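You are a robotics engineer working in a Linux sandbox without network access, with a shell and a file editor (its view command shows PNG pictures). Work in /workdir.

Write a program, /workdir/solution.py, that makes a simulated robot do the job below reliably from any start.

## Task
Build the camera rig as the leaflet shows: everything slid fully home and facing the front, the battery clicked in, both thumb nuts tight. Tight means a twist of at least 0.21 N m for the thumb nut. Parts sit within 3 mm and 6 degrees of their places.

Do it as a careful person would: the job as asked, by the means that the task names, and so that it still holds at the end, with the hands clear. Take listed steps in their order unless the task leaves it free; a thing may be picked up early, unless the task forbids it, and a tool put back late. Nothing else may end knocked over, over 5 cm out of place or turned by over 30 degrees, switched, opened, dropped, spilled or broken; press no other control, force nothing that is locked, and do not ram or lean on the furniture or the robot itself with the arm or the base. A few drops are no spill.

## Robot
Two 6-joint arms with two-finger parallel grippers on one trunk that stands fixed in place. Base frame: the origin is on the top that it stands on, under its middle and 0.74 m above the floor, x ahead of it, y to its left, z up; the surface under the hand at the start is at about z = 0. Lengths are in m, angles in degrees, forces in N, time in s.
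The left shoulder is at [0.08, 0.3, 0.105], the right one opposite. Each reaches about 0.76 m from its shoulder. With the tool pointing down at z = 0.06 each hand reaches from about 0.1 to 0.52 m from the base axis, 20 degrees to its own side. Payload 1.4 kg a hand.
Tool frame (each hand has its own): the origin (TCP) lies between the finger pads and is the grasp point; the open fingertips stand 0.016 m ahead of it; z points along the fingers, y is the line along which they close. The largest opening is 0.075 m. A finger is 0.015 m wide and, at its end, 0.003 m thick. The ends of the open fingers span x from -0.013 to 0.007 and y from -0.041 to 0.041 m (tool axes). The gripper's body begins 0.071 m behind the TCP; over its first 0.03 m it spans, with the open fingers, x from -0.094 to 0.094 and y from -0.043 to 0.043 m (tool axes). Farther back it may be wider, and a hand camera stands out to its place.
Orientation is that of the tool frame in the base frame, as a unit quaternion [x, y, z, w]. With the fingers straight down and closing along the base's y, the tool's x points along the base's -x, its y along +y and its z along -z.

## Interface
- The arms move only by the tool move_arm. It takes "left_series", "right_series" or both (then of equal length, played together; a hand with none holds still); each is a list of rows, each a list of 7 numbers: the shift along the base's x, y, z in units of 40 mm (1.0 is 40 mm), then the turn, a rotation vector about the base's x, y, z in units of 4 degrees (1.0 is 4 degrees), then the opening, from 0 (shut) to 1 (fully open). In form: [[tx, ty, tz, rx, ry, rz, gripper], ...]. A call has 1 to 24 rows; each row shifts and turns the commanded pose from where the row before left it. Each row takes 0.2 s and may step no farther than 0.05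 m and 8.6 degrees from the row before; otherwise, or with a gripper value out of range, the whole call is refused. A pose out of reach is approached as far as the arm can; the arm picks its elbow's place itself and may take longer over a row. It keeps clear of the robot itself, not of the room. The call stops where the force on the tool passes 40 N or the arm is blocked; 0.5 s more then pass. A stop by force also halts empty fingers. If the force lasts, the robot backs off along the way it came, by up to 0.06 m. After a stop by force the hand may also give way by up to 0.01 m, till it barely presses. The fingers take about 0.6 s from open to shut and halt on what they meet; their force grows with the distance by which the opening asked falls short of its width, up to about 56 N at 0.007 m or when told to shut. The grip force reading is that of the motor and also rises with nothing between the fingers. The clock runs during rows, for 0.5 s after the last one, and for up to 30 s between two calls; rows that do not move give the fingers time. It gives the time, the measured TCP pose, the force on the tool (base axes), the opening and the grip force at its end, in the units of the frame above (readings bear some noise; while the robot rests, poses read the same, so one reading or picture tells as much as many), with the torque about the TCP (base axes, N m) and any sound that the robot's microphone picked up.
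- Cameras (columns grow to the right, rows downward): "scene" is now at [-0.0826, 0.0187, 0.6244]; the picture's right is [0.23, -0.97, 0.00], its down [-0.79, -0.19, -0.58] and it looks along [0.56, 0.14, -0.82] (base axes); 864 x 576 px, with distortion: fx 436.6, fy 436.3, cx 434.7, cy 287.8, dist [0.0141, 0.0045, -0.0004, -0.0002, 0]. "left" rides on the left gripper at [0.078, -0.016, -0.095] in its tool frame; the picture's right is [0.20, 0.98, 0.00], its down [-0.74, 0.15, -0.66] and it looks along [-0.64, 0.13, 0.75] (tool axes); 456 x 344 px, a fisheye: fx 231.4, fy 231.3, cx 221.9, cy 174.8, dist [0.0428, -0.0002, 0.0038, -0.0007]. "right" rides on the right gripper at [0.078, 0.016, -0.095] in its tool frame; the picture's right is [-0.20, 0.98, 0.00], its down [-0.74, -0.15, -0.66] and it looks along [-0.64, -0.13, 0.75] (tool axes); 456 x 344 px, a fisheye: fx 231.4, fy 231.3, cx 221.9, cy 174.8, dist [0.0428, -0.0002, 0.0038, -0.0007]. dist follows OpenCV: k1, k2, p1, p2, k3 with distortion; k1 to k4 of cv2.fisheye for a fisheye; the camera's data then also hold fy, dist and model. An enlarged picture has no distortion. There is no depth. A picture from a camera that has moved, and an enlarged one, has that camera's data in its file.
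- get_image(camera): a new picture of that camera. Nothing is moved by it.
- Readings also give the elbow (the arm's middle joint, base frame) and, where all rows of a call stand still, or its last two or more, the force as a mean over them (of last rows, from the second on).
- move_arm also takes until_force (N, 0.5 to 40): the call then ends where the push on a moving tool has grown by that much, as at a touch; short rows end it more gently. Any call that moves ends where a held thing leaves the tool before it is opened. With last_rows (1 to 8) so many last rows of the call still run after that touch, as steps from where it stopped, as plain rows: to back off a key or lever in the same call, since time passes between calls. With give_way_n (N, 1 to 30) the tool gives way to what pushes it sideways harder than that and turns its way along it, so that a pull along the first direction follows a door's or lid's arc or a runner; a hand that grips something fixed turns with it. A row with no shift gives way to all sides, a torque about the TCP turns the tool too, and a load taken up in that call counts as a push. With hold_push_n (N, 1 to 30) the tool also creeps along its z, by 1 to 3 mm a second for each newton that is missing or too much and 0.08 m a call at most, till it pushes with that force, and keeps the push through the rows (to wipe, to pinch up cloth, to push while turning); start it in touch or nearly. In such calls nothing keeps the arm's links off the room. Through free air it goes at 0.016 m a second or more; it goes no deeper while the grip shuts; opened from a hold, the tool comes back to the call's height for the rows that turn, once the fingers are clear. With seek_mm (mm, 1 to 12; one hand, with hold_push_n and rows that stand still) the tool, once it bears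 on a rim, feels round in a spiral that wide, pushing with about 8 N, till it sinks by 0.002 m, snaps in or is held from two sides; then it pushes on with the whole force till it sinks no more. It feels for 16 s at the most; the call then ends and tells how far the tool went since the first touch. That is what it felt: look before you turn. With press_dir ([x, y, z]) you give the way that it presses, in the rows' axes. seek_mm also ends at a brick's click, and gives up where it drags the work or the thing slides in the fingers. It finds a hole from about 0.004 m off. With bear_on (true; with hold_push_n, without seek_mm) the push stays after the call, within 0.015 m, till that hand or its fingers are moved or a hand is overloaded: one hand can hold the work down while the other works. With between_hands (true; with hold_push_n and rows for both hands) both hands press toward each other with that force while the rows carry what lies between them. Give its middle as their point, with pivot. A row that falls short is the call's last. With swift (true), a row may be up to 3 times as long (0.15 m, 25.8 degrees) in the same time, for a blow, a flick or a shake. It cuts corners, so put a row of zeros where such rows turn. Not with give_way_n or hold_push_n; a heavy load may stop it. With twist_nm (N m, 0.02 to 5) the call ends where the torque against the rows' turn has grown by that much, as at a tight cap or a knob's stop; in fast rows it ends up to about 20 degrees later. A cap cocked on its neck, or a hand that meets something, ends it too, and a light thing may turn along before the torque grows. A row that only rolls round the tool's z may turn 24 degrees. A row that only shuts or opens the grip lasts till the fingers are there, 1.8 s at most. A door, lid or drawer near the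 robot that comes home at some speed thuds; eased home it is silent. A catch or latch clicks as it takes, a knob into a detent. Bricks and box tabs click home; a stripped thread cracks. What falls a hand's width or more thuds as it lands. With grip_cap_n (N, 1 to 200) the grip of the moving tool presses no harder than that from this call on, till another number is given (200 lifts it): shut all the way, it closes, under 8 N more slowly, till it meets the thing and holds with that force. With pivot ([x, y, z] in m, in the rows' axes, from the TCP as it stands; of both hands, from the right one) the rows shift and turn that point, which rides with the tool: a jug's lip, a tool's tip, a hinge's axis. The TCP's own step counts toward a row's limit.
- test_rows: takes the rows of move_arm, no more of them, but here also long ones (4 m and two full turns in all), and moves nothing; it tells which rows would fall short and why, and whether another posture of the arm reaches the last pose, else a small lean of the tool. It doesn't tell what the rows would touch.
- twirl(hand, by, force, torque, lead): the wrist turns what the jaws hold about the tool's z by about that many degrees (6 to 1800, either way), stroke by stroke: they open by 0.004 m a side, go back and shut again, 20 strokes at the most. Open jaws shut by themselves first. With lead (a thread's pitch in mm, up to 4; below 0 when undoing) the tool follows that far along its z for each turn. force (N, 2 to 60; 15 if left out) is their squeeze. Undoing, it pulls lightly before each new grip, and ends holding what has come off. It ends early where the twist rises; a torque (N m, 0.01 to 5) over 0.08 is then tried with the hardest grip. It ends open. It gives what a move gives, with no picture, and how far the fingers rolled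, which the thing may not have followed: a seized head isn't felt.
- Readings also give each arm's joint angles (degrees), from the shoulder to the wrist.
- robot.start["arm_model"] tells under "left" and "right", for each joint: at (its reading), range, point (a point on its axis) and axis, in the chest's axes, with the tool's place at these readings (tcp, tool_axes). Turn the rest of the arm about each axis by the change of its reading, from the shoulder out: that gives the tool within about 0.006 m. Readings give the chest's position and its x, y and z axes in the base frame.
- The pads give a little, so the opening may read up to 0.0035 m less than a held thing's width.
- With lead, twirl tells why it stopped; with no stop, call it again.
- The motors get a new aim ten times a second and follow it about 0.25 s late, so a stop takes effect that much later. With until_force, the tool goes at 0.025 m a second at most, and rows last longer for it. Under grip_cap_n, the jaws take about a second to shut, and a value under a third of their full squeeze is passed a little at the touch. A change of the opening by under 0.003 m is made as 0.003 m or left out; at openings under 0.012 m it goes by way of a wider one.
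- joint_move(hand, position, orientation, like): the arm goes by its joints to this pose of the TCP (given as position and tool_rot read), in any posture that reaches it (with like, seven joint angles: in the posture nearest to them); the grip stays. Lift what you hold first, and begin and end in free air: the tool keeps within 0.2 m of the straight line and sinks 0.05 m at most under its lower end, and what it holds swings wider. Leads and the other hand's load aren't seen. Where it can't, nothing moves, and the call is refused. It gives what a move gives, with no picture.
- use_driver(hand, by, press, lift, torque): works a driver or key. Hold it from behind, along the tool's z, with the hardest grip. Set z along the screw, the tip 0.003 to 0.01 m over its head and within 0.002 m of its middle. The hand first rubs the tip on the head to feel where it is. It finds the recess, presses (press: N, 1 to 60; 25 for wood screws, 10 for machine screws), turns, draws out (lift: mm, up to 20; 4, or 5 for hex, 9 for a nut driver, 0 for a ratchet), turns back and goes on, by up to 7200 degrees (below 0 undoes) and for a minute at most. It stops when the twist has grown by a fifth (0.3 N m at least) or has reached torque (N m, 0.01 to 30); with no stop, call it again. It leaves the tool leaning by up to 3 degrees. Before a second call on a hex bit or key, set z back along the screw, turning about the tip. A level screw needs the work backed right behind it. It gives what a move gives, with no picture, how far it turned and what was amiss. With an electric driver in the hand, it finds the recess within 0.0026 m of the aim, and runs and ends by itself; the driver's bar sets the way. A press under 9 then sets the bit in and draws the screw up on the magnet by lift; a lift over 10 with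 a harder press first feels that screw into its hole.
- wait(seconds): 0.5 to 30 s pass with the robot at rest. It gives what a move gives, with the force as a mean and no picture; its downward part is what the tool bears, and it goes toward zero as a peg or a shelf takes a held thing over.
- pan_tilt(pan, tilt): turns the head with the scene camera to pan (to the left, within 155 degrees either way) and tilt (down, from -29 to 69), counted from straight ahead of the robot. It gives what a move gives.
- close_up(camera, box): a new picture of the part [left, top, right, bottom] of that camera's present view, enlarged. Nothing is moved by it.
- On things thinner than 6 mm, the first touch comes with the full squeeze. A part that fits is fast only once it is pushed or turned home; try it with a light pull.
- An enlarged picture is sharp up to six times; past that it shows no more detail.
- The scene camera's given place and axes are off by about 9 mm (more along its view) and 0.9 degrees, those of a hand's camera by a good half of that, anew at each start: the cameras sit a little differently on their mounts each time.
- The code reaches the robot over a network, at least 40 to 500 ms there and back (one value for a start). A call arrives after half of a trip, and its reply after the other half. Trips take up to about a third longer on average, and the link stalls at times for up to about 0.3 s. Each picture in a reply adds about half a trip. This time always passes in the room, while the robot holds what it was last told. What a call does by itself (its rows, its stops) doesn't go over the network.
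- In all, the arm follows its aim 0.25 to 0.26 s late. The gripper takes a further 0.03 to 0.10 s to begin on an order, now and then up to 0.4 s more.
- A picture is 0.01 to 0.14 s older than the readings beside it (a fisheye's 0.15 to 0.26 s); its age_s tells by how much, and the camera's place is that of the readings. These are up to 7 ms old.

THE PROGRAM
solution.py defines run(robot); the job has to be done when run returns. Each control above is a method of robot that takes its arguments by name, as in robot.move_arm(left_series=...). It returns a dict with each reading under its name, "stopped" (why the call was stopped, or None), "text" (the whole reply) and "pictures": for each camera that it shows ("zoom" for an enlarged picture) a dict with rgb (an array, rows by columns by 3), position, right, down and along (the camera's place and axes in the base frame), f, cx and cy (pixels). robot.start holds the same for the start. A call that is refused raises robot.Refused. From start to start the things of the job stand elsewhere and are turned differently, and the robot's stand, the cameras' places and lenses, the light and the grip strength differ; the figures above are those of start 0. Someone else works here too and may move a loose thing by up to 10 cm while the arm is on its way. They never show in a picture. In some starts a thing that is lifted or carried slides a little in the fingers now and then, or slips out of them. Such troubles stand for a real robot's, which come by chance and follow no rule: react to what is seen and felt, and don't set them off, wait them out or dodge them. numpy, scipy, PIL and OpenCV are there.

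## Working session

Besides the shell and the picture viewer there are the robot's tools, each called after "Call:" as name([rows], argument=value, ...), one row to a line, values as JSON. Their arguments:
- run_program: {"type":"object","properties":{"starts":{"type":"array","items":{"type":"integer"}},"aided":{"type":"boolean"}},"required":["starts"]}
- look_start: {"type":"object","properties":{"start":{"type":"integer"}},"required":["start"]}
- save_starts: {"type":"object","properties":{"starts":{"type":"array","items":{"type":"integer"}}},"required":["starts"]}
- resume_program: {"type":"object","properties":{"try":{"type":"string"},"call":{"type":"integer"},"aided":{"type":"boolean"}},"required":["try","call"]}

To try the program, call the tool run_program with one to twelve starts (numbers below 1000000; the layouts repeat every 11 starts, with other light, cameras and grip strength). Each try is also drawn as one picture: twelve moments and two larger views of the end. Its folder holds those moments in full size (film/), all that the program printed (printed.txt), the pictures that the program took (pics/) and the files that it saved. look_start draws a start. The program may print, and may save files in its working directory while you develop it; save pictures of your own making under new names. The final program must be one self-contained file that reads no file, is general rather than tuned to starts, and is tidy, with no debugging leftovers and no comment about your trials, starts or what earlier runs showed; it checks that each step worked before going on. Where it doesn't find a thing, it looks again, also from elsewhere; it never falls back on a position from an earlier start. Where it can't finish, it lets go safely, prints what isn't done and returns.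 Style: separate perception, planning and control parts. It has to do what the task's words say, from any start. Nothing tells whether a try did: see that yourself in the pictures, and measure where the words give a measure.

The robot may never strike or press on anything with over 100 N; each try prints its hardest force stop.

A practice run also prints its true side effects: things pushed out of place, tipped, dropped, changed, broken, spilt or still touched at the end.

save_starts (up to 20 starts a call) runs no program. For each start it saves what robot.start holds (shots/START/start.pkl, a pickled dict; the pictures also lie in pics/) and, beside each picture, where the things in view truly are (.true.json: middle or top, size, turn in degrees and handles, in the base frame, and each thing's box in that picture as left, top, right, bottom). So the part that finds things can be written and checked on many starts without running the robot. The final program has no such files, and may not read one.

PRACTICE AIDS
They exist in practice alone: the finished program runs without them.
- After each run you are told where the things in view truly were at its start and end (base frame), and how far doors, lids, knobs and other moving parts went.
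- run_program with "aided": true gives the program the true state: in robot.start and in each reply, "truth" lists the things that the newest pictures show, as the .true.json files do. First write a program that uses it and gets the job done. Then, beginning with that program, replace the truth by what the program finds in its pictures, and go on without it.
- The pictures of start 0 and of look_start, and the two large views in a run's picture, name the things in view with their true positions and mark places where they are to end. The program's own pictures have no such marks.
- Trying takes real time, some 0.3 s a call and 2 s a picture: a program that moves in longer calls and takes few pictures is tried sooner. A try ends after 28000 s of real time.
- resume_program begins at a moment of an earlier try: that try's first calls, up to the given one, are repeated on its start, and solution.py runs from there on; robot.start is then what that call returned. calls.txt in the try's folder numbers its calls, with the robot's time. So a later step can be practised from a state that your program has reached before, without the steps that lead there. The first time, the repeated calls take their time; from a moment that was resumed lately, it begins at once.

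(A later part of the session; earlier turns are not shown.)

```bash
cd /workdir && sed -n 1,330p src/h_grasps.py
```

```text
# =====================================================================================
# Planning: grasps, and the way from where a thing lies to where it belongs
# =====================================================================================

class Pinch(NamedTuple):
    """Two opposite spots of a thing (mm): their middle, their line and distance, and how far the tips pass them."""
    centre: tuple
    axis: np.ndarray
    width: float
    cost: float = 0.0
    over: float = 7.0
    soft: bool = False

    def contact(self):
        """The middle of the pinch in the tool's axes."""
        return np.array([1.75 - 0.45 * self.over, 0, 16 - self.over]) * MM

    def opening(self):
        return min(WIDEST, (self.width + 24) * MM)

    def tool(self, angle, side, skew=np.eye(3)):
        y = side * self.axis
        z = rot(self.axis * angle * DEG) @ unit(np.cross(self.axis, Z if abs(self.axis[2]) < 0.9 else X))
        return pose(np.array(self.centre) * MM, skew @ np.column_stack([np.cross(y, z), y, z])) @ pose(-self.contact())


class Grasp(NamedTuple):
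    """The tool's pose in a thing's axes. A skewed grasp does not meet the thing's faces squarely."""
    tool: np.ndarray
    pinch: Pinch
    cost: float
    skewed: bool = False

    def pads(self):
        return self.tool @ pose(self.pinch.contact())

    def width(self):
        return self.pinch.width * MM

    def fills(self, opening):
        """Whether fingers that are shut to this opening have the thing between them."""
        give = 0.55 * self.width() if self.pinch.soft else min(8 * MM, 0.7 * self.width())
        return self.width() - give < opening < self.width() + 5 * MM


def spins(axis, centre, count):
    centre = pose(np.array(centre) * MM)
    return np.array([centre @ turn(axis, 2 * math.pi * i / count) @ inv(centre) for i in range(count)])


def finger_points(opening, step=3 * MM):
    return np.vstack([finger.skin(step).reshape(-1, 3) + side * opening / 2 * Y for side, finger in zip(SIDES, FINGERS)])


class Handling:
    """How one kind of thing is taken: its mass, its squeeze, its symmetries, and how it may be put down."""

    def __init__(self, kind, mass, squeeze, pinches, symmetries=np.eye(4)[None], rests=(np.eye(3),)):
        self.kind, self.model, self.mass, self.squeeze = kind, MODELS[kind], mass, squeeze
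        self.pinches, self.symmetries, self.rests = pinches, symmetries, rests
        self.round = unit(rotvec(symmetries[1, :3, :3])) if len(symmetries) > 2 else np.zeros(3)
        self._square = None

    def clears(self, T, points, gap):
        points = apply(T, points)
        points = points[self.model.box_distance(points) < gap * MM]
        return not len(points) or self.model.distance(points).min() > gap * MM

    def admits(self, pinch):
        """A test whether only the pads touch the thing in a grasp, and nothing does on the way in."""
        closed, opened = finger_points((pinch.width + 3) * MM), finger_points(pinch.opening())
        opened = np.vstack([opened - back * Z for back in (0, 0.012, 0.025)])
        palms = np.vstack([palm.skin(14 * MM) for palm in PALMS.values()]).reshape(-1, 3)
        return lambda square, T: self.clears(square, closed, 0.7) and self.clears(T, opened, 2) and self.clears(T, palms, 6)

    def square_grasps(self):
        if self._square is None:
            self._square = []
            for pinch in self.pinches:
                admits, step = self.admits(pinch), 5 if len(self.pinches) == 1 else 10
                tools = [pinch.tool(angle, side) for angle in range(0, 360, step) for side in SIDES]
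                self._square += [Grasp(T, pinch, pinch.cost) for T in tools if admits(T, T)]
        return self._square

    def awkward_grasps(self, arms, T):
        """Skewed and in-between grasps that reach the thing at this pose."""
        found = []
        for pinch in self.pinches:
            admits, skews = self.admits(pinch), (0,) if self.round.any() else (0, -8, 8, -16, 16, -24, 24)
            choices = list(itertools.product(range(0, 360, 5), SIDES, skews))
            tools = np.array([pinch.tool(angle, side, rot(T[2, :3] * skew * DEG)) for angle, side, skew in choices])
            room = np.max([arm.posture_for(T @ self.symmetries[:, None] @ tools, True)[1].max(0) for arm in arms], axis=0)
            found += [Grasp(tool, pinch, pinch.cost + abs(skew) / 12, abs(skew) > 10)
                      for tool, (angle, side, skew), fits in zip(tools, choices, room > 2.5 * DEG)
                      if fits and admits(pinch.tool(angle, side), tool)]
        return found


LYING = rot(90 * DEG * X)
HANDLINGS = {handling.kind: handling for handling in (
    Handling("camera", 0.23, 56, [Pinch((0, -15, 39.5), X, 44.2, over=5), Pinch((0, -32, 39.5), X, 40, 0.8, 4),
                                 *[Pinch((side * 38, 16, 60), Y, 40, 1.0, 5) for side in SIDES]]),
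    Handling("battery", 0.03, 40, [Pinch((0, 0, 37.5), X, 34, over=3), Pinch((0, 0, 37), Y, 16, 0.5, 4),
                                   Pinch((0, 0, 21), X, 34, 0.3, 3)], spins(Z, (0, 0, 0), 2), (np.eye(3), LYING)),
    Handling("hood", 0.03, 40, [Pinch((0, 0, 25), X, 56), Pinch((0, 0, 38), X, 56, 0.4, 5), Pinch((0, 0, 12), X, 56, 0.4, 5),
                                Pinch((0, 0, 25), Z, 50, 0.2),
                                *[Pinch((side * 26, 0, 38), Y, 30, 1.0, 4) for side in SIDES]], spins(Y, (0, 0, 25), 2)),
    Handling("grip", 0.05, 56, [Pinch((0, 0, 48), X, 29, 0, 9), Pinch((0, 0, 65), X, 29, 0.1, 9),
                                Pinch((0, 0, 89), X, 29, 0.5, 6)], spins(Z, (0, 0, 0), 24)),
    Handling("bar", 0.15, 56, [Pinch((0, 11, 7.5), Y, 32, over=1.5),
                               *[Pinch((side * 45, -16, 7.5), X, 31, 0.3, 1.5) for side in SIDES]]),
    Handling("nut", 0.03, 56, [Pinch((0, 0, 11), X, 28.4, over=4)], spins(Z, (0, 0, 0), 24)),
    Handling("light", 0.06, 56, [Pinch((0, 0, 45), X, 58, 0.2), Pinch((0, 0, 30), X, 58), Pinch((0, 4.3, 52), Y, 18.3, 1.0),
                                 *[Pinch((side * 25, 0, 48), Y, 27, 1.0, 3) for side in SIDES]]),
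    Handling("microphone", 0.05, 56, [Pinch((0, 6.4, 34), X, 27, over=6), Pinch((0, -15, 34), X, 18.2, 0.4, 6),
                                      Pinch((0, 27, 34), X, 20.4, 0.6, 6), Pinch((0, -31, 34), X, 18.2, 0.8, 6)]),
    Handling("filter", 0.01, 30, [Pinch((0, 0, 54), X, 26, over=4), Pinch((0, 0, 53), Y, 4.2, 0.2, 3),
                                  *[Pinch((0, side * 0.9, 27), X, 50, 0.5, 1) for side in SIDES]],
             spins(Z, (0, 0, 0), 2), ()),
    Handling("windshield", 0.005, 8, [Pinch((0, -2, 15.5), X, 31, over=10, soft=True)], spins(Y, (0, 0, 15.5), 24)))}


class Joint(NamedTuple):
    """Where a thing belongs on its host (mm), the way that it goes in, and how far from there it first meets it.

    Its tips have to find the host, it takes the forces (N), and the last stretch needs a latch pressed or a thread turned.
    A snug fit drags (N) all the way.
    """
    name: str
    kind: str
    host: str
    seat: tuple
    way: np.ndarray
    travel: float
    tips: tuple
    forces: tuple
    shoe: bool = False
    last_stretch: float = 0.0
    drag: float = 0.0

    def at(self, short, above=0.0):
        """The thing's pose on its host when it is so far (m) short of its seat."""
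        return pose(np.array(self.seat) * MM - short * self.way + above * Z)

    def entry(self, gap):
        travel = self.travel * MM
        return self.at(travel, gap) if self.shoe else self.at(travel + gap)

    def symmetry_toward(self, T):
        """The symmetry that turns a thing with this pose on its host the nearest to its seat."""
        symmetries = HANDLINGS[self.kind].symmetries
        return symmetries[np.trace(T @ symmetries, axis1=1, axis2=2).argmax()]


FOOT = ((0, 0, 0),)
LIGHTLY, FIRMLY = (2.5, 3.5, 4), (3, 6, 9)
JOINTS = (
    Joint("camera", "camera", "stand", (0, -11, 40), Y, 46, ((0, 16, 0),), FIRMLY, shoe=True),
    Joint("battery", "battery", "camera", (27.8, 16, 42), -Z, 27.5, ((-12, 0, 0), (12, 0, 0)), FIRMLY, last_stretch=10),
    Joint("hood", "hood", "camera", (0, -37, 14.5), Y, 16.5, ((0, 14.5, 25),), FIRMLY),
    Joint("left grip", "grip", "stand", (-105, 5, 40), -Z, 124, FOOT, FIRMLY),
    Joint("right grip", "grip", "stand", (105, 5, 40), -Z, 124, FOOT, FIRMLY),
    Joint("top bar", "bar", "stand", (0, -6, 135), -Z, 29, ((-105, 11, 0), (105, 11, 0)), FIRMLY),
    Joint("left nut", "nut", "stand", (-105, 5, 147), -Z, 17, FOOT, LIGHTLY, last_stretch=7),
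    Joint("right nut", "nut", "stand", (105, 5, 147), -Z, 17, FOOT, LIGHTLY, last_stretch=7),
    Joint("light", "light", "bar", (-45, 10.1, 12), Y, 25, ((0, 1.7, 0),), LIGHTLY, shoe=True),
    Joint("microphone", "microphone", "bar", (45, 6.0, 12), Y, 25, ((0, 5.8, 0),), LIGHTLY, shoe=True),
    Joint("filter", "filter", "light", (0, -7.2, 20.3), -Z, 39, ((-18, 0, 0), (18, 0, 0)), LIGHTLY),
    Joint("windshield", "windshield", "microphone", (0, -28, 18.5), Y, 40, ((0, 26, 15.5),), (3.5, 4.5, 5), drag=2.5))


def rest(kind, rotation=None):
    """A thing's pose on the table at the origin, with its middle above that."""
    model, T = MODELS[kind], pose(rotation=rotation)
    corners = apply(T, model.corners)
    lowest = min([apply(T, block.corners)[:, 2].min() for block in model.blocks]
                 + [apply(T, [drum.start, drum.end])[:, 2].min() - drum.radius * np.linalg.norm(np.cross(T[2, :3], drum.axis))
                    for drum in model.drums])
    return shift(*(-(corners.min(0) + corners.max(0))[:2] / 2), -lowest) @ T


def lift_of(arm, kind, T):
    """The shift that takes a thing off the table: far out it also comes nearer, beside an arm's mount it leaves that."""
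    for mount in MOUNTS:
        if mount.box_distance(apply(T, MODELS[kind].corners)).min() < 0.01:
            return 0.025 * Z + 0.03 * unit((T[:3, 3] - mount.centre) * [1, 1, 0])
    out = (T[:3, 3] - arm.kinematics.base) * [1, 1, 0]
    far = 0.0 if kind == "filter" else np.clip((np.linalg.norm(out) - 0.5) / 0.1, 0, 1)
    return (0.03 - 0.015 * far) * Z - 0.02 * far * unit(out)


def comfort(arm, tools):
    """The cost of a series of tool poses (first axis), by the room to the joints' ends and to a locked wrist."""
    q, room = arm.posture_for(tools, rough=True)
    room, locked = room.min(0), np.maximum(0, np.abs(q[..., 4]).max(0) / (25 * DEG) - 2)
    return np.where(room > 2.5 * DEG, 2 * np.maximum(0, 1 - room / (14 * DEG)) ** 2 + locked ** 2, np.inf)


def crowding(gap):
    return 2 * max(0.0, 1 - gap / (10 * MM)) ** 2 if gap > 1.5 * MM else np.inf


class Sites:
    """The costs of some grasps of a thing, for one arm, at some places. Room is checked only on demand."""

    def __init__(self, transfer, arm, paths, way=None):
        """The thing passes the poses of a path and is let go or taken at the last; without a way it is on the table."""
        self.transfer, self.arm, self.paths = transfer, arm, paths
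        self.obstacles = transfer.world.obstacles_when_parked(arm, transfer.ignored)
        variants = transfer.variants
        self.costs = np.full((len(paths),) + variants.shape[:2], np.inf, np.float32)
        self.checked = np.zeros(self.costs.shape, bool)
        outline = np.vstack([finger_points(0.04, 0.02), PALMS[arm.hand].corners])
        upright, above = None, None
        for i, path in enumerate(paths):
            if upright is None or not np.allclose(upright, path[-1, 2]):
                upright, tools = path[-1, 2], path[-1] @ variants
                above = np.nonzero((tools[..., 2, :3] @ outline.T).min(-1) + tools[..., 2, 3] > 0)
            tools = path[[0, -1], None] @ variants[above]
            aside = np.arccos(np.clip(tools[-1, :, :3, 2] @ (-Z if way is None else way), -1, 1))
            self.costs[i][above] = comfort(arm, tools) + transfer.base[above[0]] + aside ** 2 * (0.6 if way is None else 1.0)
        if way is not None:
            self.costs[:, [grasp.skewed for grasp in transfer.grasps]] = np.inf
        self.best = self.costs.min(2)

    def check(self, place, grasp):
        """Makes the cost of the cheapest variant a true one; tells whether it already was."""
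        index = place, grasp, self.costs[place, grasp].argmin()
        if self.checked[index]:
            return True
        width, tools = self.transfer.grasps[grasp].width(), self.paths[place] @ self.transfer.variants[index[1:]]
        backing = np.array([tools[-1] @ shift(z=-back) for back in (0, 0.015, 0.03)])
        gap = FAR
        for poses, opening in ((backing, min(width + 12 * MM, WIDEST)), (tools, width)):
            q, room = self.arm.posture_for(poses)
            if gap < MM or room.min() < DEG:
                gap = 0.0
            else:
                gap = min(gap, Space(self.arm, self.obstacles, self.transfer.world.wall, opening).clearance(q, 12 * MM).min())
        self.costs[index] += crowding(gap)
        self.checked[index], self.best[place, grasp] = True, self.costs[place, grasp].min()
        return False

    def symmetry(self, place, grasp):
        return self.transfer.handling.symmetries[self.costs[place, grasp].argmin()]

    def hold(self, place, grasp):
        return Hold(self.arm, self.transfer.grasps[grasp], self.symmetry(place, grasp))

    def sound(self, count):
        """Up to so many grasps, spread over all costs, that truly fit at the first place."""
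        found = np.flatnonzero(np.isfinite(self.best[0]))
        found = found[np.argsort(self.best[0, found])][::len(found) // (8 * count) + 1]
        for grasp in found:
            while np.isfinite(self.best[0, grasp]) and not self.check(0, grasp):
                pass
        return sorted(found[np.isfinite(self.best[0, found])], key=lambda grasp: self.best[0, grasp])[:count]


class Hold(NamedTuple):
    """An arm's grasp on one of a thing's symmetries."""
    arm: Arm
    grasp: Grasp
    symmetry: np.ndarray

    def tool(self):
        return self.symmetry @ self.grasp.tool


class Leg(NamedTuple):
    """One carry. The thing is picked and brought to a goal, where the other hand may take it, or else to its seat."""
    body: Body
    cost: float
    pick: Hold
    goal: np.ndarray = None
    taker: Hold = None
    seat_symmetry: np.ndarray = None


class Transfer:
    """Finds the cheapest way to carry a thing: put down and taken anew up to twice, or passed from hand to hand."""

    REGRASP, PASS = 2.0, 4.0

    def __init__(self, world, body, grasps=None, awkward=False, ignored=(), shunned=None):
        self.world, self.body, self.handling, self.ignored = world, body, HANDLINGS[body.kind], [body, *ignored]
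        self.grasps = grasps or self.handling.square_grasps()
        if awkward:
            self.grasps = self.grasps + self.handling.awkward_grasps(world.arms, body.pose())
        self.random = np.random.default_rng(world.setbacks)
        self.base = np.array([grasp.cost for grasp in self.grasps])
        self.base += min(body.setbacks, 3) * 0.4 * self.random.uniform(size=len(self.grasps))
        self.variants = self.handling.symmetries[None] @ np.array([grasp.tool for grasp in self.grasps])[:, None]
        self.picks, self.stages, self.shunned = self.on_table([body.pose()]), [], shunned

    def on_table(self, poses):
        return [Sites(self, arm, np.array([[pose(lift_of(arm, self.body.kind, T)) @ T, T] for T in poses]))
                for arm in self.world.arms]

    def at_seat(self, joint, host):
        shorts = np.linspace(joint.travel, joint.last_stretch, 2 + int(joint.travel / 25)) * MM
        path = host.pose() @ np.array([joint.entry(0.01)] + [joint.at(short) for short in shorts])
        return [Sites(self, arm, path[None], host.pose()[:3, :3] @ joint.way) for arm in self.world.arms]

    def free_spots(self):
        """Some places among the things where there is room to put one down."""
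        world = self.world
        known = ConvexHull(world.on_table).equations
        grid = np.array([(x, y, 0.02) for x in np.arange(-0.2, 0.7, 0.025) for y in np.arange(-0.8, 0.8, 0.025)])
        grid = grid[(grid[:, :2] @ known[:, :2].T + known[:, 2]).max(1) < 0.02]
        gaps = [other.model.box_distance(apply(inv(other.pose()), grid)) for other in world.bodies if other is not self.body]
        gaps.append(np.linalg.norm(grid, axis=1) - 0.06)
        if self.shunned is not None:
            gaps.append(np.linalg.norm(grid - self.shunned, axis=1) - 0.15)
        gaps = np.min(gaps, axis=0) - self.body.model.radius
        reaches = np.array([np.linalg.norm(grid - arm.kinematics.base, axis=1) for arm in world.arms])
        spots = []
        for stretch in (*np.abs(reaches - 0.32), np.abs(reaches.max(0) - 0.3)):
            worth = np.where((gaps > 0.012) & (reaches.min(0) > 0.17), np.minimum(gaps, 0.07) - 0.4 * stretch, -np.inf)
            for _ in range(3):
                if np.isfinite(worth.max()):
                    spots.append(grid[worth.argmax()])
                    worth[np.linalg.norm(grid - spots[-1], axis=1) < 0.08] = -np.inf
        return np.unique(np.array(spots).reshape(-1, 3), axis=0)

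    def add_stages(self):
        poses = []
        for rotation in self.handling.rests:
```

```bash
cd /workdir && sed -n 330,534p src/h_grasps.py; cat dev/m10.py dev/hooks.py
```

```text
        for rotation in self.handling.rests:
            T = rest(self.body.kind, rotation)
            yaws = range(0, 1 if abs(T[2, :3] @ self.handling.round) > 0.9 else 360, 15)
            poses += [flat_pose(x, y, yaw * DEG) @ T for x, y, _ in self.free_spots() for yaw in yaws]
        self.stages = self.on_table(poses) if poses else []

    def cheapest(self, ends, stops):
        """The cost and the sites of the best chain by the costs as they stand."""
        onward, resting = [np.array([sites.best.min(0) for sites in ends])], []
        middle = np.array([sites.best for sites in self.stages]) if stops else None
        for _ in range(stops):
            resting.append(middle + onward[-1][:, None])
            onward.append((middle + resting[-1].min((0, 2))[:, None]).min(1) + self.REGRASP)
        totals = np.array([sites.best[0] for sites in self.picks]) + np.array(onward)
        count, arm, grasp = np.unravel_index(totals.argmin(), totals.shape)
        chain = [(self.picks[arm], 0, grasp)]
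        for costs in resting[:count][::-1]:
            place = (middle[arm, :, grasp] + costs.min((0, 2))).argmin()
            chain.append((self.stages[arm], place, grasp))
            arm, grasp = np.unravel_index(costs[:, place].argmin(), costs[:, place].shape)
            chain.append((self.stages[arm], place, grasp))
        return totals.min(), chain + [(ends[arm], ends[arm].best[:, grasp].argmin(), grasp)]

    def search(self, ends, stops):
        for _ in range(1500):
            cost, chain = self.cheapest(ends, stops)
            if not np.isfinite(cost):
                break
            if all([sites.check(place, grasp) for sites, place, grasp in chain]):
                (pick, _, grasp), (sites, place, _) = chain[:2]
                leg = Leg(self.body, cost, pick.hold(0, grasp))
                if sites in self.stages:
                    return leg._replace(goal=sites.paths[place, -1] @ sites.symmetry(place, grasp))
                return leg._replace(seat_symmetry=sites.symmetry(place, grasp))
        return None

    def least(self, ends):
        """The cost of the cheapest single site."""
        while True:
            sites = min(ends, key=lambda sites: sites.best.min())
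            place, grasp = np.unravel_index(sites.best.argmin(), sites.best.shape)
            if not np.isfinite(sites.best[place, grasp]) or sites.check(place, grasp):
                return sites.best[place, grasp]

    def from_hand_to_hand(self, seats):
        options = []
        for pick, seat in zip(self.picks, seats[::-1]):
            symmetries = self.handling.symmetries[::len(self.handling.symmetries) // 8 + 1]
            options += [(pick.best[0, first] + seat.best[0, second] + self.PASS, pick.hold(0, first),
                         Hold(seat.arm, self.grasps[second], symmetry), seat.symmetry(0, second))
                        for first, second, symmetry in itertools.product(pick.sound(80), seat.sound(25), symmetries)]
        for cost, giver, taker, seat_symmetry in sorted(options, key=lambda option: option[0]):
            goal = meeting_place(self.world, self.body, giver, taker, self.random) if hands_agree(giver, taker) else None
            if goal is not None:
                return Leg(self.body, cost, giver, goal, taker, seat_symmetry)
        return None

    def to_seat(self, joint, host):
        seats = self.at_seat(joint, host)
        leg, bound = self.search(seats, 0), self.least(self.picks) + self.least(seats)
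        if np.isfinite(bound) and (leg is None or leg.cost > bound + self.REGRASP + 0.5):
            self.add_stages()
            leg = self.search(seats, 2 if self.stages else 0)
        if np.isfinite(bound) and leg is None:
            leg = self.from_hand_to_hand(seats)
        return leg

    def aside(self):
        self.add_stages()
        return self.search(self.stages, 0) if self.stages else None


PASSING_ROOM = 8 * MM


def hands_agree(giver, taker):
    """Whether one hand can come up to a thing and the other leave it without meeting."""
    between_tools = inv(giver.grasp.tool) @ taker.tool()
    if between_tools[2, 2] > 0.5:
        return False
    for holder, comer, T in ((giver, taker, between_tools), (taker, giver, inv(between_tools))):
        opening = min(comer.grasp.width() + PASSING_ROOM, WIDEST)
        points = np.vstack([finger_points(opening, 5 * MM), PALMS[comer.arm.hand].skin(14 * MM).reshape(-1, 3)])
        for back, gap in ((0, 3.5 * MM), (0.025, 8 * MM), (0.05, 0.018)):
            for model, local in holder.arm.hand_pieces(holder.grasp.width()):
                if distance_field(model, local)(apply(T, points - back * Z), gap).min() < gap:
                    return False
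    return True


def meeting_place(world, body, giver, taker, random):
    """A pose in free air at which both hands can hold a thing."""
    places = np.tile(np.eye(4), (5000, 1, 1))
    places[:, :3, :3] = Rotation.from_quat(random.normal(size=(len(places), 4))).as_matrix()
    places[:, :3, 3] = random.uniform((0.15, -0.2, 0.15), (0.45, 0.2, 0.4), (len(places), 3))
    backing = np.array([shift(z=-back) for back in (0, 0.05)])[:, None]
    tools = [places @ giver.grasp.tool @ backing, places @ taker.tool() @ backing]
    costs = comfort(giver.arm, tools[0]) + comfort(taker.arm, tools[1]) + places[:, 2, 3]
    for i in np.argsort(costs)[:min(25, (costs < 1.5).sum())]:
        postures = [hold.arm.posture_for(poses[:, i])[0] for hold, poses in zip((giver, taker), tools)]
        gaps = []
        for hold, q, other, other_q in zip((giver, taker), postures, (taker, giver), postures[::-1]):
            model, local = other.arm.link_piece(other_q[0])
            obstacles = world.things([body]) + [(model, other.arm.true_tool(other_q[0]) @ local)]
            gaps.append(Space(hold.arm, obstacles, world.wall, WIDEST).clearance(q).min())
        if min(gaps) > 0.035:
            return places[i]
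    return None


def plan_leg(world, body, joint, host):
    """The next carry toward fitting a thing; it may be that of another thing which is in the way."""
    tight = 3.0
    transfer = Transfer(world, body)
    if transfer.least(transfer.picks) > tight:
        transfer = Transfer(world, body, awkward=True)
    cost = transfer.least(transfer.picks)
    if cost > tight:
        others = [other for other in world.loose() if other is not body]
        for other in sorted(others, key=lambda other: np.linalg.norm(other.centre() - body.centre()))[:3]:
            freed = Transfer(world, body, awkward=True, ignored=[other])
            if freed.least(freed.picks) + 1 < cost:
                leg = Transfer(world, other, awkward=True, shunned=body.centre()).aside()
                if leg is not None:
                    return leg
    return transfer.to_seat(joint, host)


def plan_regrasp(world, body, joint, host):
    """A hold on a thing that is on its host but not yet home."""
    transfer = Transfer(world, body)
    seats = transfer.at_seat(joint, host)
    if not np.isfinite(transfer.least(seats)):
        return None
    sites = min(seats, key=lambda sites: sites.best.min())
    return sites.hold(0, sites.best[0].argmin())


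def plan_set_down(world, arm):
    """A pose on the table to which an arm can bring its load as it holds it now."""
    body = arm.load
    transfer = Transfer(world, body, [body.grasp._replace(tool=inv(body.local))])
    if body.kind == "filter":
        transfer.stages = transfer.on_table([world.the("holder").pose() @ IN_HOLDER])
    else:
        transfer.add_stages()
    sites = [sites for sites in transfer.stages if sites.arm is arm]
    if not sites or not np.isfinite(transfer.least(sites)):
        return None
    place = sites[0].best[:, 0].argmin()
    return sites[0].paths[place, -1] @ sites[0].symmetry(place, 0)


FINGERTIP = np.array([1.75, 0, 16]) * MM


def plan_press(world, body, point, onward):
    """An arm, the turn of its tool and a way near straight down, for the shut fingers to press on a point.

    The arm is to yield the least, and the push is to lean a little onward, where the thing is backed.
    """
    turns = [rot(rot(Z * toward * DEG) @ Y * lean * DEG) @ rot(Z * roll * DEG) @ rot(math.pi * Y)
             for lean in np.arange(0, 50, 2.5) for toward in range(0, 360 if lean else 1, 15) for roll in range(0, 360, 15)]
    tools = np.array([pose(point, rotation) @ pose(-FINGERTIP) for rotation in turns])
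    paths = np.array([shift(z=-0.012) @ tools, shift(z=0.012) @ tools])
    options = []
    for arm, slant in itertools.product(world.arms, (0.0, 0.06, 0.12)):
        q = arm.posture_for(tools)[0]
        way = 0.07 * onward + slant * unit((point - arm.kinematics.base) * [1, 1, 0]) - Z
        joints, axes, _ = arm.kinematics.chain(q + arm.links.bends(q))
        gives = 40 * np.cross(axes, point - joints) @ way / Kinematics.STIFFNESS
        gaps = np.linalg.norm((arm.kinematics.tool(q + gives) - arm.kinematics.tool(q))[:, :3, 3], axis=1)
        excess = np.maximum(0, np.maximum(q + gives - arm.kinematics.high, arm.kinematics.low - q - gives)).max(1)
        costs = 0.2 * comfort(arm, paths) + gaps / 0.03 + np.abs(gives[:, 3:]).sum(1) / (30 * DEG) + excess / (2 * DEG) + 15 * slant
        space = Space(arm, world.obstacles_when_parked(arm, [body]), world.wall, 0.0)
        order = np.argsort(costs)[:np.isfinite(costs).sum()]
        free = (i for i in order if space.clearance(q[i:i + 1] + [0, DEG, 0, 0, 0, 0], 0.01)[0] > 5 * MM)
        options += [(costs[i], arm, tools[i, :3, :3], way) for i in itertools.islice(free, 1)]
    return min(options, key=lambda option: option[0])[1:] if options else None


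STROKE_OPENING = 0.046


def plan_stroke(world, nut, axis):
    """An arm, a grasp, and the falling angles about an axis of the longest good stroke round a nut."""
    angles = -np.arange(0, 720, 6) * DEG
    turns = np.array([axis @ turn(Z, angle) for angle in angles[:60]])
    options = []
    for arm in world.arms:
        space = Space(arm, world.obstacles_when_parked(arm, [nut]), world.wall, STROKE_OPENING)
        for grasp in HANDLINGS["nut"].square_grasps():
            lean = math.acos(np.clip(-grasp.tool[2, 2], -1, 1)) / DEG
            if lean > 70 or grasp.tool[0, 1] < 0:
                continue
            q, room = arm.posture_for(np.array([turns, shift(z=-8 * MM) @ turns]) @ grasp.tool)
            fits = (room.min(0) > 6 * DEG) & (np.abs(q[0, :, 4]) < 65 * DEG)
            if fits.any():
                fits[fits] = space.clearance(q[1, fits], 0.01) > 2 * MM
            runs, count = ndimage.label(np.tile(fits, 2))
            run = max((np.flatnonzero(runs == i + 1) for i in range(count)), key=len, default=[])
            run = run[max(0, len(run) - 26) // 2:][:26]
            if len(run) > 4:
                options.append((6 * len(run) - 1.5 * lean, arm, grasp, angles[run]))
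    return max(options, key=lambda option: option[0])[1:] if options else None
class Stop(BaseException): pass
_fit = Job.fit
def _f(s, joint, tol):
    if s.fitting is None and (s.done or ['start'])[-1] not in s.__dict__.setdefault('saved', []):
        s.saved.append((s.done or ['start'])[-1]); save(s, s.saved[-1])
        if CFG.get('until') == s.saved[-1]: raise Stop
    say('=====', joint.name, f'cpu {time.process_time():.0f}', time.strftime('%H:%M:%S'))
    if s.world.setbacks > CFG.get('setbacks', 99): raise Stop
    _fit(s, joint, tol)
Job.fit = _f
def run(robot):
    global ROBOT
    ROBOT = Counted(robot)
    if 'state' in CFG: job = load('/workdir/runs/' + CFG['state'])
    else:
        if robot.start.get('truth'): TRUE.extend(layout_of(robot))
        job = Job(ROBOT)
    JOB.append(job)
    try:
        if 'state' in CFG: job.scout.start = lambda: None
        if CFG.get('until') == 'found':
            job.persist(job.scout.start, 1); job.persist(lambda: job.scout.find_missing(8), 1); say('END', [f'{b.kind[:4]} {off(b.kind, b.pose())} c{b.certainty:.0f}' for b in job.world.known()], 'MISSING', [b.kind for b in job.world.missing()])
        else: job.run()
    except Stop: pass
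    say('FINISHED', job.done, f'cpu {time.process_time():.0f}', time.strftime('%H:%M:%S'))


# ---- development hooks ----
import pickle, io, os, sys, time, json
np.set_printoptions(precision=2, suppress=True, linewidth=200)
class Counted:
    def __init__(s, robot, n=0): s.r = robot; s.n = n; s.start = robot.start; s.Refused = robot.Refused; s.truth = {}; s.last = None
    def __getattr__(s, name):
        f = getattr(s.r, name)
        def g(**k):
            r = f(**k); s.n += 1; s.last = r
            if r.get('truth'): s.truth = r['truth']
            if name != 'close_up' and name != 'get_image':
                t = r.get('text', '')
                extra = [l for l in t.split('\n') if any(w in l.lower() for w in ('sound', 'heard', 'click', 'thud', 'slip', 'short'))]
                if extra: say('   text:', ' | '.join(extra)[:300])
            return r
        return g
ROBOT = None
LOG = open('log.txt', 'w')
def fmt(a):
    if isinstance(a, np.ndarray) and a.shape == (6,): return '[' + ' '.join(f'{v:.1f}' for v in a / spread_of(1, 1)) + ']'
    if isinstance(a, (float, np.floating)): return f'{a:.4g}'
    return str(a)
def say(*a): LOG.write(f'{ROBOT.n if ROBOT else 0} ' + ' '.join(map(fmt, a)) + '\n'); LOG.flush()
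def spy(cls, name, after):
    f = getattr(cls, name) if isinstance(cls, type) else globals()[name]
    def g(*a, **k):
        r = f(*a, **k); t = after(r, *a, **k)
        if t is not None: say(f'  {name}', *t)
        return r
    if isinstance(cls, type): setattr(cls, name, g)
    else: globals()[name] = g
def mis(s):
    a, b, c = s.misfit(); return f'short {a/MM:.1f} beside {b/MM:.1f} turn {c/DEG:.1f}'
def frc(s): return np.round(s.host.pose()[:3, :3].T @ s.driver.force, 0)
def tiperr(s): return np.round((apply(s.body.pose_in(s.host), s.tips) - apply(s.joint.at(0), s.tips)) / MM, 1).tolist()
spy(Fitting, 'try_mouth', lambda r, s, d, a: (a, r, tiperr(s), frc(s), f'w {s.arm.width/MM:.1f}'))
spy(Fitting, 'approach', lambda r, s: (tiperr(s), 'doubt', np.sqrt(np.diag(s.body.doubt(s.host)))))
spy(Fitting, 'wiggle', lambda r, s, *a: (a, mis(s), frc(s)))
spy(Fitting, 'slide_to', lambda r, s, *a: ('   ', mis(s), frc(s)))
spy(Fitting, 'advance', lambda r, s: (mis(s),))
spy(Fitting, 'square_up', lambda r, s: (mis(s), frc(s)))
spy(Fitting, 'inspect', lambda r, s, c: (mis(s),))
spy(Fitting, 'regrasp', lambda r, s: (mis(s),))
spy(Fitting, 'twist', lambda r, s, a: (f'{r:.2f} h {s.short()/MM:.1f} w {s.arm.width/MM:.1f}',))
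spy(Driver, 'home_in', lambda r, s, g, o, m, t: (f'{m()/MM:.2f}',))
spy(Handler, 'reach', lambda r, s, b, h, *a: (pose_twist(inv(b.pose() @ h.tool()) @ h.arm.tool.pose()),))
spy(Handler, 'seize', lambda r, s, b, h: None if b.joint else (f'{h.arm.width/MM:.1f}/{h.grasp.pinch.width}', ROBOT.last[h.arm.hand + '_grasp_force']))
spy(Handler, 'check_load', lambda r, s, a: (pose_twist(inv(a.load.grasp.pads()) @ inv(a.load.local) @ pose(a.load.grasp.pinch.contact())),))
def describe(leg):
    if leg is None: return 'NONE'
    T = leg.body.pose() @ leg.pick.tool()
    return f"{leg.body.kind} {leg.pick.arm.hand[0]}{leg.pick.grasp.pinch.centre}{'S'*leg.pick.grasp.skewed}{np.arccos(-T[2,2])/DEG:.0f}deg cost {leg.cost:.1f} " + ('PASS' if leg.taker else 'seat' if leg.goal is None else f'put {leg.goal[:2,3].round(2)}')
spy(None, 'plan_leg', lambda r, *a: (describe(r),))
spy(None, 'plan_stroke', lambda r, *a: (r and (r[0].hand, round(np.arccos(-r[1].tool[2, 2]) / DEG), 6 * len(r[2]) - 6),))
_learn = Driver.learn
def _l(s, start):
    with open('follow.pkl', 'ab') as f: pickle.dump(dict(hand=s.arm.hand, start=start, q=s.arm.q, miss=s.command - s.lean * s.friction - s.bearing(s.arm.q) - s.arm.q, lean=s.lean.copy(), friction=s.friction.copy(), load=s.arm.load and s.arm.load.kind), f)
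    _learn(s, start)
Driver.learn = _l
_send = Driver.send
def _sd(s, commands, **o):
    c0 = s.command
    try: _send(s, commands, **o)
    except Trouble as t:
        if 'stopped' in str(t): say('   SEND from', np.round(c0 / DEG).tolist(), 'to', np.round(commands[-1] / DEG).tolist(), len(commands), 'at', np.round(s.arm.q / DEG).tolist(), s.force)
        raise
Driver.send = _sd
_tr = Trouble.__init__
def _t(s, *a): _tr(s, *a); say('TROUBLE', *a)
Trouble.__init__ = _t
SHARED = {**{'M' + k: v for k, v in MODELS.items()}, **{'H' + k: v for k, v in HANDLINGS.items()}}
class P(pickle.Pickler):
    def persistent_id(s, o):
        if isinstance(o, Counted): return 'robot'
        if isinstance(o, type) and globals().get(o.__name__) is o and o.__module__ == World.__module__: return 'C' + o.__name__
        if isinstance(o, (Model, Handling)): return next(k for k, v in SHARED.items() if v is o)
class U(pickle.Unpickler):
    def persistent_load(s, k): return ROBOT if k == 'robot' else globals()[k[1:]] if k[0] == 'C' else SHARED[k]
Scout.__getstate__ = lambda s: {k: v for k, v in s.__dict__.items() if k != 'start'}
Finder.__getstate__ = lambda s: {**s.__dict__, 'patterns': {}}
def _gs(s): return {**s.__dict__, 'rgb': None, 'ov': None, '_levels': []}
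View.__getstate__ = _gs
def save(state, tag):
    with open(f'state_{tag.replace(" ", "_")}.pkl', 'wb') as f: pickle.dump(ROBOT.n, f); P(f).dump(state)
    say('SAVED', tag)
def load(path):
    with open(path, 'rb') as f: ROBOT.n = pickle.load(f); return U(f).load()
_init = Sighting.__init__
SHOTS = [0]
def _sight(s, world, view, camera, frame, pieces, leeway=0.0):
    _init(s, world, view, camera, frame, pieces, leeway)
    s.view, s.name = view, getattr(frame, 'kind', 'tool')
    if s.length > 0 and CFG.get('draw', 1):
        cams, poses = s.fit.place(s.fit.x); s.px = Edges(view, cams[0], s.fit.models, poses, s.fit.wanted, 3, 1500).pixels
Sighting.__init__ = _sight
def _seen(s, w, view, camera, body, tell=True):
    if s.length > 0 and CFG.get('draw', 1):
        if not hasattr(view, 'ov'): view.ov = (255 * (view.rgb[:, :, ::-1] / 255.) ** .6).astype('u1').copy(); view.n = ROBOT.n
        for x, y in np.rint(s.px).astype(int):
            if 0 <= y < view.ov.shape[0] and 0 <= x < view.ov.shape[1]: view.ov[y, x] = (255, 0, 255) if s.good else (0, 255, 255)
        cv2.imwrite(f'ov{view.n:04d}.jpg', view.ov, [1, 88])
    if s.length > 0 and tell: say('     see', camera.name[0], s.name, f'{s.score:.2f} {s.length*1e3:.0f}mm', s.fit.x, 'WIDE' * (np.ndim(s.leeway) > 0) + ('' if s.good else ' BAD' if s.shown else ' few'))
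spy(World, 'best_sighting', _seen)
spy(Finder, 'bear_out', lambda r, s, c, b: (b.kind, 'lost' if b.astray else 'ok' if b.found_from is None else 'open'))
def kind_of(n): return {'leaflet': 'easel'}.get(n.split()[-1], n.split()[-1])
def layout_of(robot):
    tr = robot.start['truth']; tr = tr['things'] if isinstance(tr, dict) else tr
    st = next(t for t in tr if 'stand' in t['name'])
    lay = min(LAYOUTS.values(), key=lambda l: np.linalg.norm(np.array(l[0]['centre']) - st['centre']))
    out = []
    for t in lay:
        n = kind_of(t['name']); T = flat_pose(*t['centre'][:2], t['yaw'] * DEG, .005 if n == 'filter' else 0)
        out.append((n, T @ rest(n, LYING) if t['tilt'] else T))
    return out
def truth_world(robot, w=None):
    w = w or World(robot)
    for n, T in layout_of(robot):
        b = next(b for b in w.missing() if b.kind == n); suppose(b, b.model, None, T, 1.5, 1, True); b.astray = False; b.certainty = 99; w.on_table.append(T[:2, 3])
    return w
TRUE = []
def off(kind, T):
    if not TRUE: return ''
    k = kind.replace('filled_', ''); m = MODELS[k]
    U = min((U for n, U in TRUE if n == k), key=lambda U: np.linalg.norm(apply(U, m.centre) - apply(T, m.centre)))
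    d = np.linalg.norm(apply(U, m.centre) - apply(T, m.centre)) / MM; a = min(pose_gap(T @ S, U)[1] for S in symmetries_of(k)) / DEG
    return f'{"T" if d < 20 and a < 12 else "R" if d < 20 else "F"}{d:.0f}/{a:.0f}'
def _trials(r, s, body, view, camera, centre):
    if CFG.get('draw', 1) and r:
        best = max(r, key=lambda t: t.evidence).sighting; best.name = body.kind; _seen(best, s.world, view, camera, body, False)
    return (camera.name[0], body.kind, ' '.join(f'[{off(body.kind, t.guess.pose)} g{t.guess.score:.2f} f{t.sighting.score:.2f} e{t.evidence:.0f}]' for t in r))
spy(Finder, 'trials', _trials)
spy(Finder, 'accept', lambda r, s, t, rv: (t.body.kind, off(t.body.kind, t.body.pose()), f'cert {t.body.certainty:.0f}', t.body.centre()))
spy(Finder, 'recall', lambda r, s, c, b: (b.kind, not b.astray))
spy(Finder, 'search', lambda r, s, c, *a: (c.name, 'missing', [b.kind for b in s.world.missing()], f'cpu {time.process_time():.0f}'))
spy(World, 'lose', lambda r, s, b: (b.kind,))
spy(Scout, 'go_to_lookout', lambda r, s, l: (len(l), r and r.hand, r and r.tool.pose()[:3, 3]))
spy(Scout, 'overlook', lambda r, s, b, h: (r,))
spy(Scout, 'calibrate', lambda r, s, a: (a.hand, np.round(a.links.errors[:6] / DEG, 1).tolist()))
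import traceback
_persist = Job.persist
def _p(s, action, attempts):
    def act():
        try: action()
        except Trouble: raise
        except Exception: say('CRASH', traceback.format_exc()); raise
    return _persist(s, act, attempts)
Job.persist = _p
def truth_of(body):
    tr = ROBOT.truth; tr = tr['things'] if isinstance(tr, dict) else tr
    c = [t for t in tr if kind_of(t['name']) == body.kind]
    return min(c, key=lambda t: np.linalg.norm(body.centre() - t['centre'])) if c else None
JOB = []
def presave(cls, name):
    f = getattr(cls, name)
    def g(s, *a):
        if JOB: save(JOB[0], f'{name}{ROBOT.n}')
        return f(s, *a)
    setattr(cls, name, g)
presave(Fitting, 'click'); presave(Fitting, 'tighten')
spy(Driver, 'bear_down', lambda r, s, f, p: (s.arm.hand, f, (s.arm.q / DEG).round().tolist(), s.heard))
def peek(s):
    if not CFG.get('peek'): return ''
    ROBOT.get_image(camera=s.arm.hand)
    out = []
    for b in (s.body, s.host):
        t = truth_of(b); out.append(None if t is None else (np.round(np.array(t['centre']) * 1e3, 1).tolist(), t.get('yaw')))
    return f'TRUE {out} belief {(s.body.centre() * 1e3).round(1)}'
spy(Fitting, 'push', lambda r, s, *a: (peek(s),) if CFG.get('peek') else None)
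```

```bash
cd /workdir && ls runs/046_start105 | grep -v '^ov' | head -40; ls dev; grep -n "w [0-9]" runs/046_start105/log.txt | head -20; tail -5 runs/046_start105/calls.txt | cut -c1-400
```

```text
calls.txt
film
film.png
follow.pkl
log.txt
pics
printed.txt
solution.py
state_battery.pkl
state_camera.pkl
state_click177.pkl
state_filter.pkl
state_hood.pkl
state_left_grip.pkl
state_left_nut.pkl
state_light.pkl
state_microphone.pkl
state_right_grip.pkl
state_right_nut.pkl
state_start.pkl
state_tighten391.pkl
state_tighten580.pkl
state_top_bar.pkl
a1.py
a2.py
a3.py
a4.py
a5.py
a6.py
a7.py
a8.py
arm_008_start12.pkl
arm_008_start14.pkl
arm_008_start15.pkl
arm_008_start17.pkl
b1.py
b2.py
b3.py
b4.py
build.py
c1.py
c2.pkl
c2.py
c3.py
c4.pkl
c4.py
c5.py
c6.py
cal1.pkl
cal1.py
d1.py
d2.py
d3.py
data.py
e1.py
ed.py
env.py
exp1.py
exp2.py
exp3.py
exp4.py
exp5.py
exp6.py
f1.py
f2.py
fine_010_start12.pkl
fine_010_start23.pkl
fs.py
g1.py
hooks.py
k0.py
k1.py
k2.py
layouts.json
leaf.py
lg.sh
m1.py
m10.py
m11.py
m12.py
m2.py
m3.py
m4.py
m5.py
m6.py
m7.py
m8.py
m9.py
mini.py
mini2.py
mounts.pkl
nut_head.py
obs.py
ov.py
p1.py
p2.py
p3.py
par.json
q.py
rect.py
s1.py
s2.py
sh.py
shapes.py
show.py
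stitch.py
t1.py
t2.py
t3.py
t4.py
t5.py
t6.py
t7.py
tune.py
v1.py
v2.py
v3.py
v4.py
v5.py
v6.py
v7.py
x1.py
x2.py
448:399   twist 0.09 h 7.6 w 46.0
452:403   twist 0.08 h 7.8 w 26.1
453:408   twist 0.08 h 7.4 w 26.1
454:413   twist 0.07 h 6.9 w 26.1
458:419   twist 0.06 h 6.6 w 26.1
459:424   twist 0.09 h 6.2 w 26.1
460:429   twist 0.07 h 5.8 w 26.1
464:435   twist 0.10 h 5.3 w 26.1
465:440   twist 0.05 h 4.9 w 26.1
466:445   twist 0.09 h 4.5 w 26.1
470:451   twist 0.10 h 4.1 w 26.1
471:456   twist 0.12 h 3.7 w 26.1
472:461   twist 0.10 h 3.2 w 26.1
476:467   twist 0.09 h 2.8 w 26.1
477:472   twist 0.08 h 2.4 w 26.1
478:477   twist 0.09 h 2.0 w 26.1
482:483   twist 0.11 h 1.6 w 26.1
483:488   twist 0.12 h 1.2 w 26.1
484:493   twist 0.10 h 0.8 w 26.1
488:499   twist 0.21 h 0.4 w 26.5
984 2086.5 s close_up
985 2087.2 s close_up
986 2090.0 s move_arm
987 2095.9 s move_arm
988 2100.5 s move_arm
```

```bash
cd /workdir && cat src/e_belief.py
```

```text
# =====================================================================================
# Perception: one Kalman filter for the arms, the cameras and the things
# =====================================================================================

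def adjoint(T):
    """Takes a twist from the axes of a pose to the axes that the pose is given in."""
    x, y, z = T[:3, 3]
    A = np.zeros((6, 6))
    A[:3, :3] = A[3:, 3:] = T[:3, :3]
    A[:3, 3:] = np.array([[0, -z, y], [z, 0, -x], [-y, x, 0]]) @ T[:3, :3]
    return A


def scatter(deviations, axes):
    """The covariance of a frame's twist, from its deviations about some axes within the frame."""
    root = adjoint(axes) * deviations
    return root @ root.T


class Belief:
    """The joint covariance of the errors of all frames."""

    def __init__(self):
        self.owners, self.covariance = [], np.zeros((0, 0))

    def add(self, owner, deviations):
        first = len(self.covariance)
        self.owners.append(owner)
        self.covariance = np.pad(self.covariance, (0, len(deviations)))
        slots = slice(first, len(self.covariance))
        self.covariance[slots, slots] = np.diag(deviations ** 2)
        return slots

    def transform(self, slots, rows):
        """Makes some unknowns stand for the given combinations of all unknowns."""
        self.covariance[slots] = rows @ self.covariance
        self.covariance[:, slots] = self.covariance @ rows.T

    def scale(self, slots, factor):
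        self.covariance[slots] *= factor
        self.covariance[:, slots] *= factor

    def update(self, frame, origin, seen, information, pull):
        """Takes in a measurement of a frame's pose against an origin, as a twist from the pose `seen`."""
        total = np.zeros(len(self.covariance))
        for _ in range(2):
            slopes = frame.slopes(origin)
            across = self.covariance @ slopes.T
            gain = across @ np.linalg.inv(np.eye(6) + information @ slopes @ across)
            present = pose_twist(inv(seen) @ frame.pose_in(origin))
            step = gain @ (pull + information @ (slopes @ total - present)) - total
            for owner in self.owners:
                owner.nudge(step[owner.slots])
            total += step
        self.covariance = self.covariance - gain @ information @ across.T
        self.covariance = (self.covariance + self.covariance.T) / 2


class Frame:
    """A pose that is fixed to a parent (None: the table) and is known up to a small twist."""

    def __init__(self, belief, parent, local, deviations):
        self.belief, self.parent, self.local = belief, parent, local
        self.slots = belief.add(self, deviations)

    def pose(self):
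        return self.local if self.parent is None else self.parent.pose() @ self.local

    def pose_in(self, origin):
        return self.pose() if origin is None else inv(origin.pose()) @ self.pose()

    def twists(self):
        """How the frame moves, in base axes, with each unknown of the belief."""
        twists = np.zeros((6, len(self.belief.covariance))) if self.parent is None else self.parent.twists()
        twists[:, self.slots] += adjoint(self.pose())
        return twists

    def slopes(self, origin):
        """How the frame moves against an origin, in its own axes, with each unknown."""
        return adjoint(inv(self.pose())) @ (self.twists() - (0 if origin is None else origin.twists()))

    def doubt(self, origin):
        slopes = self.slopes(origin)
        return slopes @ self.belief.covariance @ slopes.T

    def nudge(self, step):
        self.local = self.local @ twist_pose(step)

    def attach(self, parent):
        """Lets the frame move with another parent from now on."""
        self.belief.transform(self.slots, self.slopes(parent))
        self.parent, self.local = parent, self.pose_in(parent)

    def place(self, parent, local, deviations):
        """Forgets where the frame was."""
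        self.parent, self.local = parent, local
        self.belief.scale(self.slots, 0.0)
        self.loosen(deviations)

    def relabel(self, symmetry):
        """Describes the same thing by axes that are turned by one of its symmetries."""
        rows = np.zeros((6, len(self.belief.covariance)))
        rows[:, self.slots] = adjoint(inv(symmetry))
        self.belief.transform(self.slots, rows)
        self.local = self.local @ symmetry

    def loosen(self, deviations, axes=np.eye(4)):
        """Allows for an unseen motion, given about some axes within the frame."""
        self.belief.covariance[self.slots, self.slots] += scatter(deviations, axes)

    def expect(self, origin, local, deviations, axes=np.eye(4)):
        """Takes in that the frame has about this pose against an origin."""
        root = adjoint(inv(axes)) / deviations[:, None]
        self.belief.update(self, origin, local, root.T @ root, np.zeros(6))


class Links:
    """The chain of an arm. Unknown are its footing, each joint's zero, and how each bends under its load."""

    MASSES = np.array([1.47, 0.98, 0.47, 0.4, 0.7])
    BACKLASH = 0.12 * DEG

    def __init__(self, belief, kinematics, q):
        self.kinematics, self.q, self.play = kinematics, q, 0.0
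        self.base = Frame(belief, None, pose(kinematics.base, rot(-0.8 * DEG * Y)),
                          spread_of([30, 15, 15], [0.35, 0.4, 0.15]))
        self.errors = DEG * np.array([0, 0.25, 0.35, 0, 0, 0, 0, 0.045, 0.02, 0.47, 1.2, 0])
        self.slots = belief.add(self, DEG * np.array([0.4, 0.4, 0.7, 2.5, 1.4, 2.5, 0, 0.02, 0.03, 0.2, 0.3, 0.4]))

    def read(self, q):
        self.play = np.clip(self.play + q[0] - self.q[0], -self.BACKLASH, self.BACKLASH)
        self.q = q

    def gravity(self, q):
        """The torque that the arm's own weight puts on each joint."""
        points, axes, T = self.kinematics.chain(q)
        hand = T[..., :3, 3] - 0.04 * T[..., :3, 0] - 0.1 * T[..., :3, 2]
        centres = np.concatenate([(points[..., 1:4, :] + points[..., 2:5, :]) / 2, points[..., 4:5, :], hand[..., None, :]], -2)
        carried = np.triu(np.ones((6, 6)))[:, 1:] * self.MASSES * 9.81
        moment = carried @ centres - carried.sum(1)[:, None] * points
        return moment[..., 0] * axes[..., 1] - moment[..., 1] * axes[..., 0]

    def bends(self, q):
        """True joint angles less the read ones."""
        return self.errors[:6] + self.errors[6:] * self.gravity(q)

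    def footing(self):
        return self.base.pose() @ pose(-self.kinematics.base)

    def true_angles(self):
        return self.q + self.bends(self.q) - self.play * np.eye(6)[0]

    def pose(self):
        return self.footing() @ self.kinematics.tool(self.true_angles())

    def twists(self):
        points, axes, _ = self.kinematics.chain(self.true_angles())
        joints = adjoint(self.footing()) @ np.hstack([np.cross(points, axes), axes]).T
        twists = self.base.twists()
        twists[:, self.slots] += np.hstack([joints, joints * self.gravity(self.q)])
        return twists

    def nudge(self, step):
        self.errors = self.errors + step


class Slack(Frame):
    """What the chain's model leaves out; it changes as the arm moves."""

    SIZE = spread_of(1.0, 0.3)

    def __init__(self, belief, links):
        super().__init__(belief, links, np.eye(4), self.SIZE)

    def fade(self, travel):
        keep = math.exp(-travel / 0.2 - min(travel / 0.05, 0.06))
        self.local = twist_pose(keep * pose_twist(self.local))
        self.belief.scale(self.slots, keep)
        self.loosen(self.SIZE * math.sqrt(1 - keep ** 2))


class Body(Frame):
    """One of the things. `grasp` tells how it is held and `joint` where it has been fitted.

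    A thing is `astray` till it is found, and `tumbled` if it may lie in any way.
    Its `certainty` is the evidence against its facing another way.
    `found_from` is the eye that found it, till a look from another side has borne that out.
    """

    def __init__(self, belief, kind, local, deviations):
        super().__init__(belief, None, local, deviations)
        self.kind, self.model = kind, MODELS[kind]
        self.grasp, self.pressed_to, self.joint, self.setbacks = None, 0.0, None, 0
        self.astray, self.tumbled, self.certainty, self.found_from = True, False, 0.0, None

    def relabel(self, symmetry):
        super().relabel(symmetry)
        if self.grasp is not None:
            self.grasp = self.grasp._replace(tool=inv(symmetry) @ self.grasp.tool)

    def centre(self):
        return apply(self.pose(), self.model.centre)

    def pieces(self):
        """The thing's shape; foam is as flat as the fingers press it."""
        if self.grasp is None or not self.grasp.pinch.soft:
            return [(self.model, np.eye(4))]
        axes, share = pose(self.model.centre, self.grasp.tool[:3, :3]), (self.pressed_to + 0.6 * MM) / self.grasp.width()
        return [(self.model, axes @ np.diag([1, np.clip(share, 0.4, 1), 1, 1]) @ inv(axes))]

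    def level_axes(self):
        """Axes at the thing's middle that lie like those of the base."""
        return pose(self.model.centre, self.pose()[:3, :3].T)

    def was_seen(self):
        return self.centre()[2] > -0.5

    def play(self):
        """How the thing may have moved unseen: in the fingers, on its host or on the table."""
        if self.grasp is not None:
            return scatter(spread_of([4, 0.1, 4], [0.2, 7, 0.2]), self.grasp.pads())
        if self.parent is not None:
            way = 0.0 if self.joint is None else np.abs(self.joint.way)
            return scatter(spread_of(1 + 3 * way, 1.5), pose(self.model.centre))
        return scatter(spread_of([4, 4, 0.05], [0.05, 0.05, 4]), self.level_axes())
```

```bash
cd /workdir && dev/lg.sh 046 'see |trials|accept|search' 2>/dev/null | awk '/start106/,/start107/' | head -70 | cut -c1-220; cat dev/lg.sh
```

```text
runs/046_start106
38 go_to_lookout 20 left [0.44 0.15 0.19]
39 bear_out nut open
40 bear_out holder ok
40 bear_out battery open
40 bear_out camera open
40 bear_out hood open
41 go_to_lookout 20 left [0.44 0.07 0.23]
43 bear_out nut ok
44 bear_out nut open
45 bear_out bar ok
45 bear_out camera open
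46 bear_out battery ok
47 bear_out grip ok
47 bear_out hood open
47 calibrate left [0.1, 0.1, 0.7, 2.5, 0.3, -2.6]
52 go_to_lookout 20 right [0.39 0. 0.23]
54 bear_out nut ok
55 bear_out camera ok
56 go_to_lookout 20 right [0.41 0.17 0.21]
58 bear_out hood open
58 calibrate right [0.1, 0.1, 0.3, -0.0, 0.3, -1.7]
58 ===== camera cpu 35 08:32:58
63 go_to_lookout 34 left [0.63 0.41 0.22]
65 bear_out hood ok
69 go_to_lookout 40 right [ 0.34 -0.33 0.19]
71 bear_out grip ok
75 go_to_lookout 25 left [ 0.21 -0.08 0.21]
77 bear_out microphone ok
78 bear_out light ok
79 go_to_lookout 37 left [0.22 0.19 0.2 ]
81 bear_out windshield ok
81 plan_leg camera l(-38, 16, 60)50deg cost 7.1 put [ 0.27 -0. ]
83 TROUBLE the left arm has met something
83 ===== camera cpu 39 08:33:42
84 plan_leg camera l(-38, 16, 60)50deg cost 7.5 put [0.1 0.12]
85 TROUBLE the left arm has met something
85 ===== camera cpu 39 08:33:44
86 plan_leg camera l(-38, 16, 60)50deg cost 7.5 put [ 0.27 -0. ]
87 TROUBLE the left arm has met something
87 ===== camera cpu 40 08:33:47
88 plan_leg camera l(0, -32, 39.5)60deg cost 4.6 seat
91 overlook True
106 TROUBLE the left arm has met something
106 ===== camera cpu 43 08:34:15
106 FINISHED [] cpu 43 08:34:15
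runs/046_start107
#!/bin/bash
for r in runs/$1*; do echo $r; grep -vE "  see.*([^DE]|D )$|SAVED|check_load|  reach|seize|slide_to${2:+|$2}" $r/log.txt | sed -E 's/ +/ /g' | cut -c1-150; done
```

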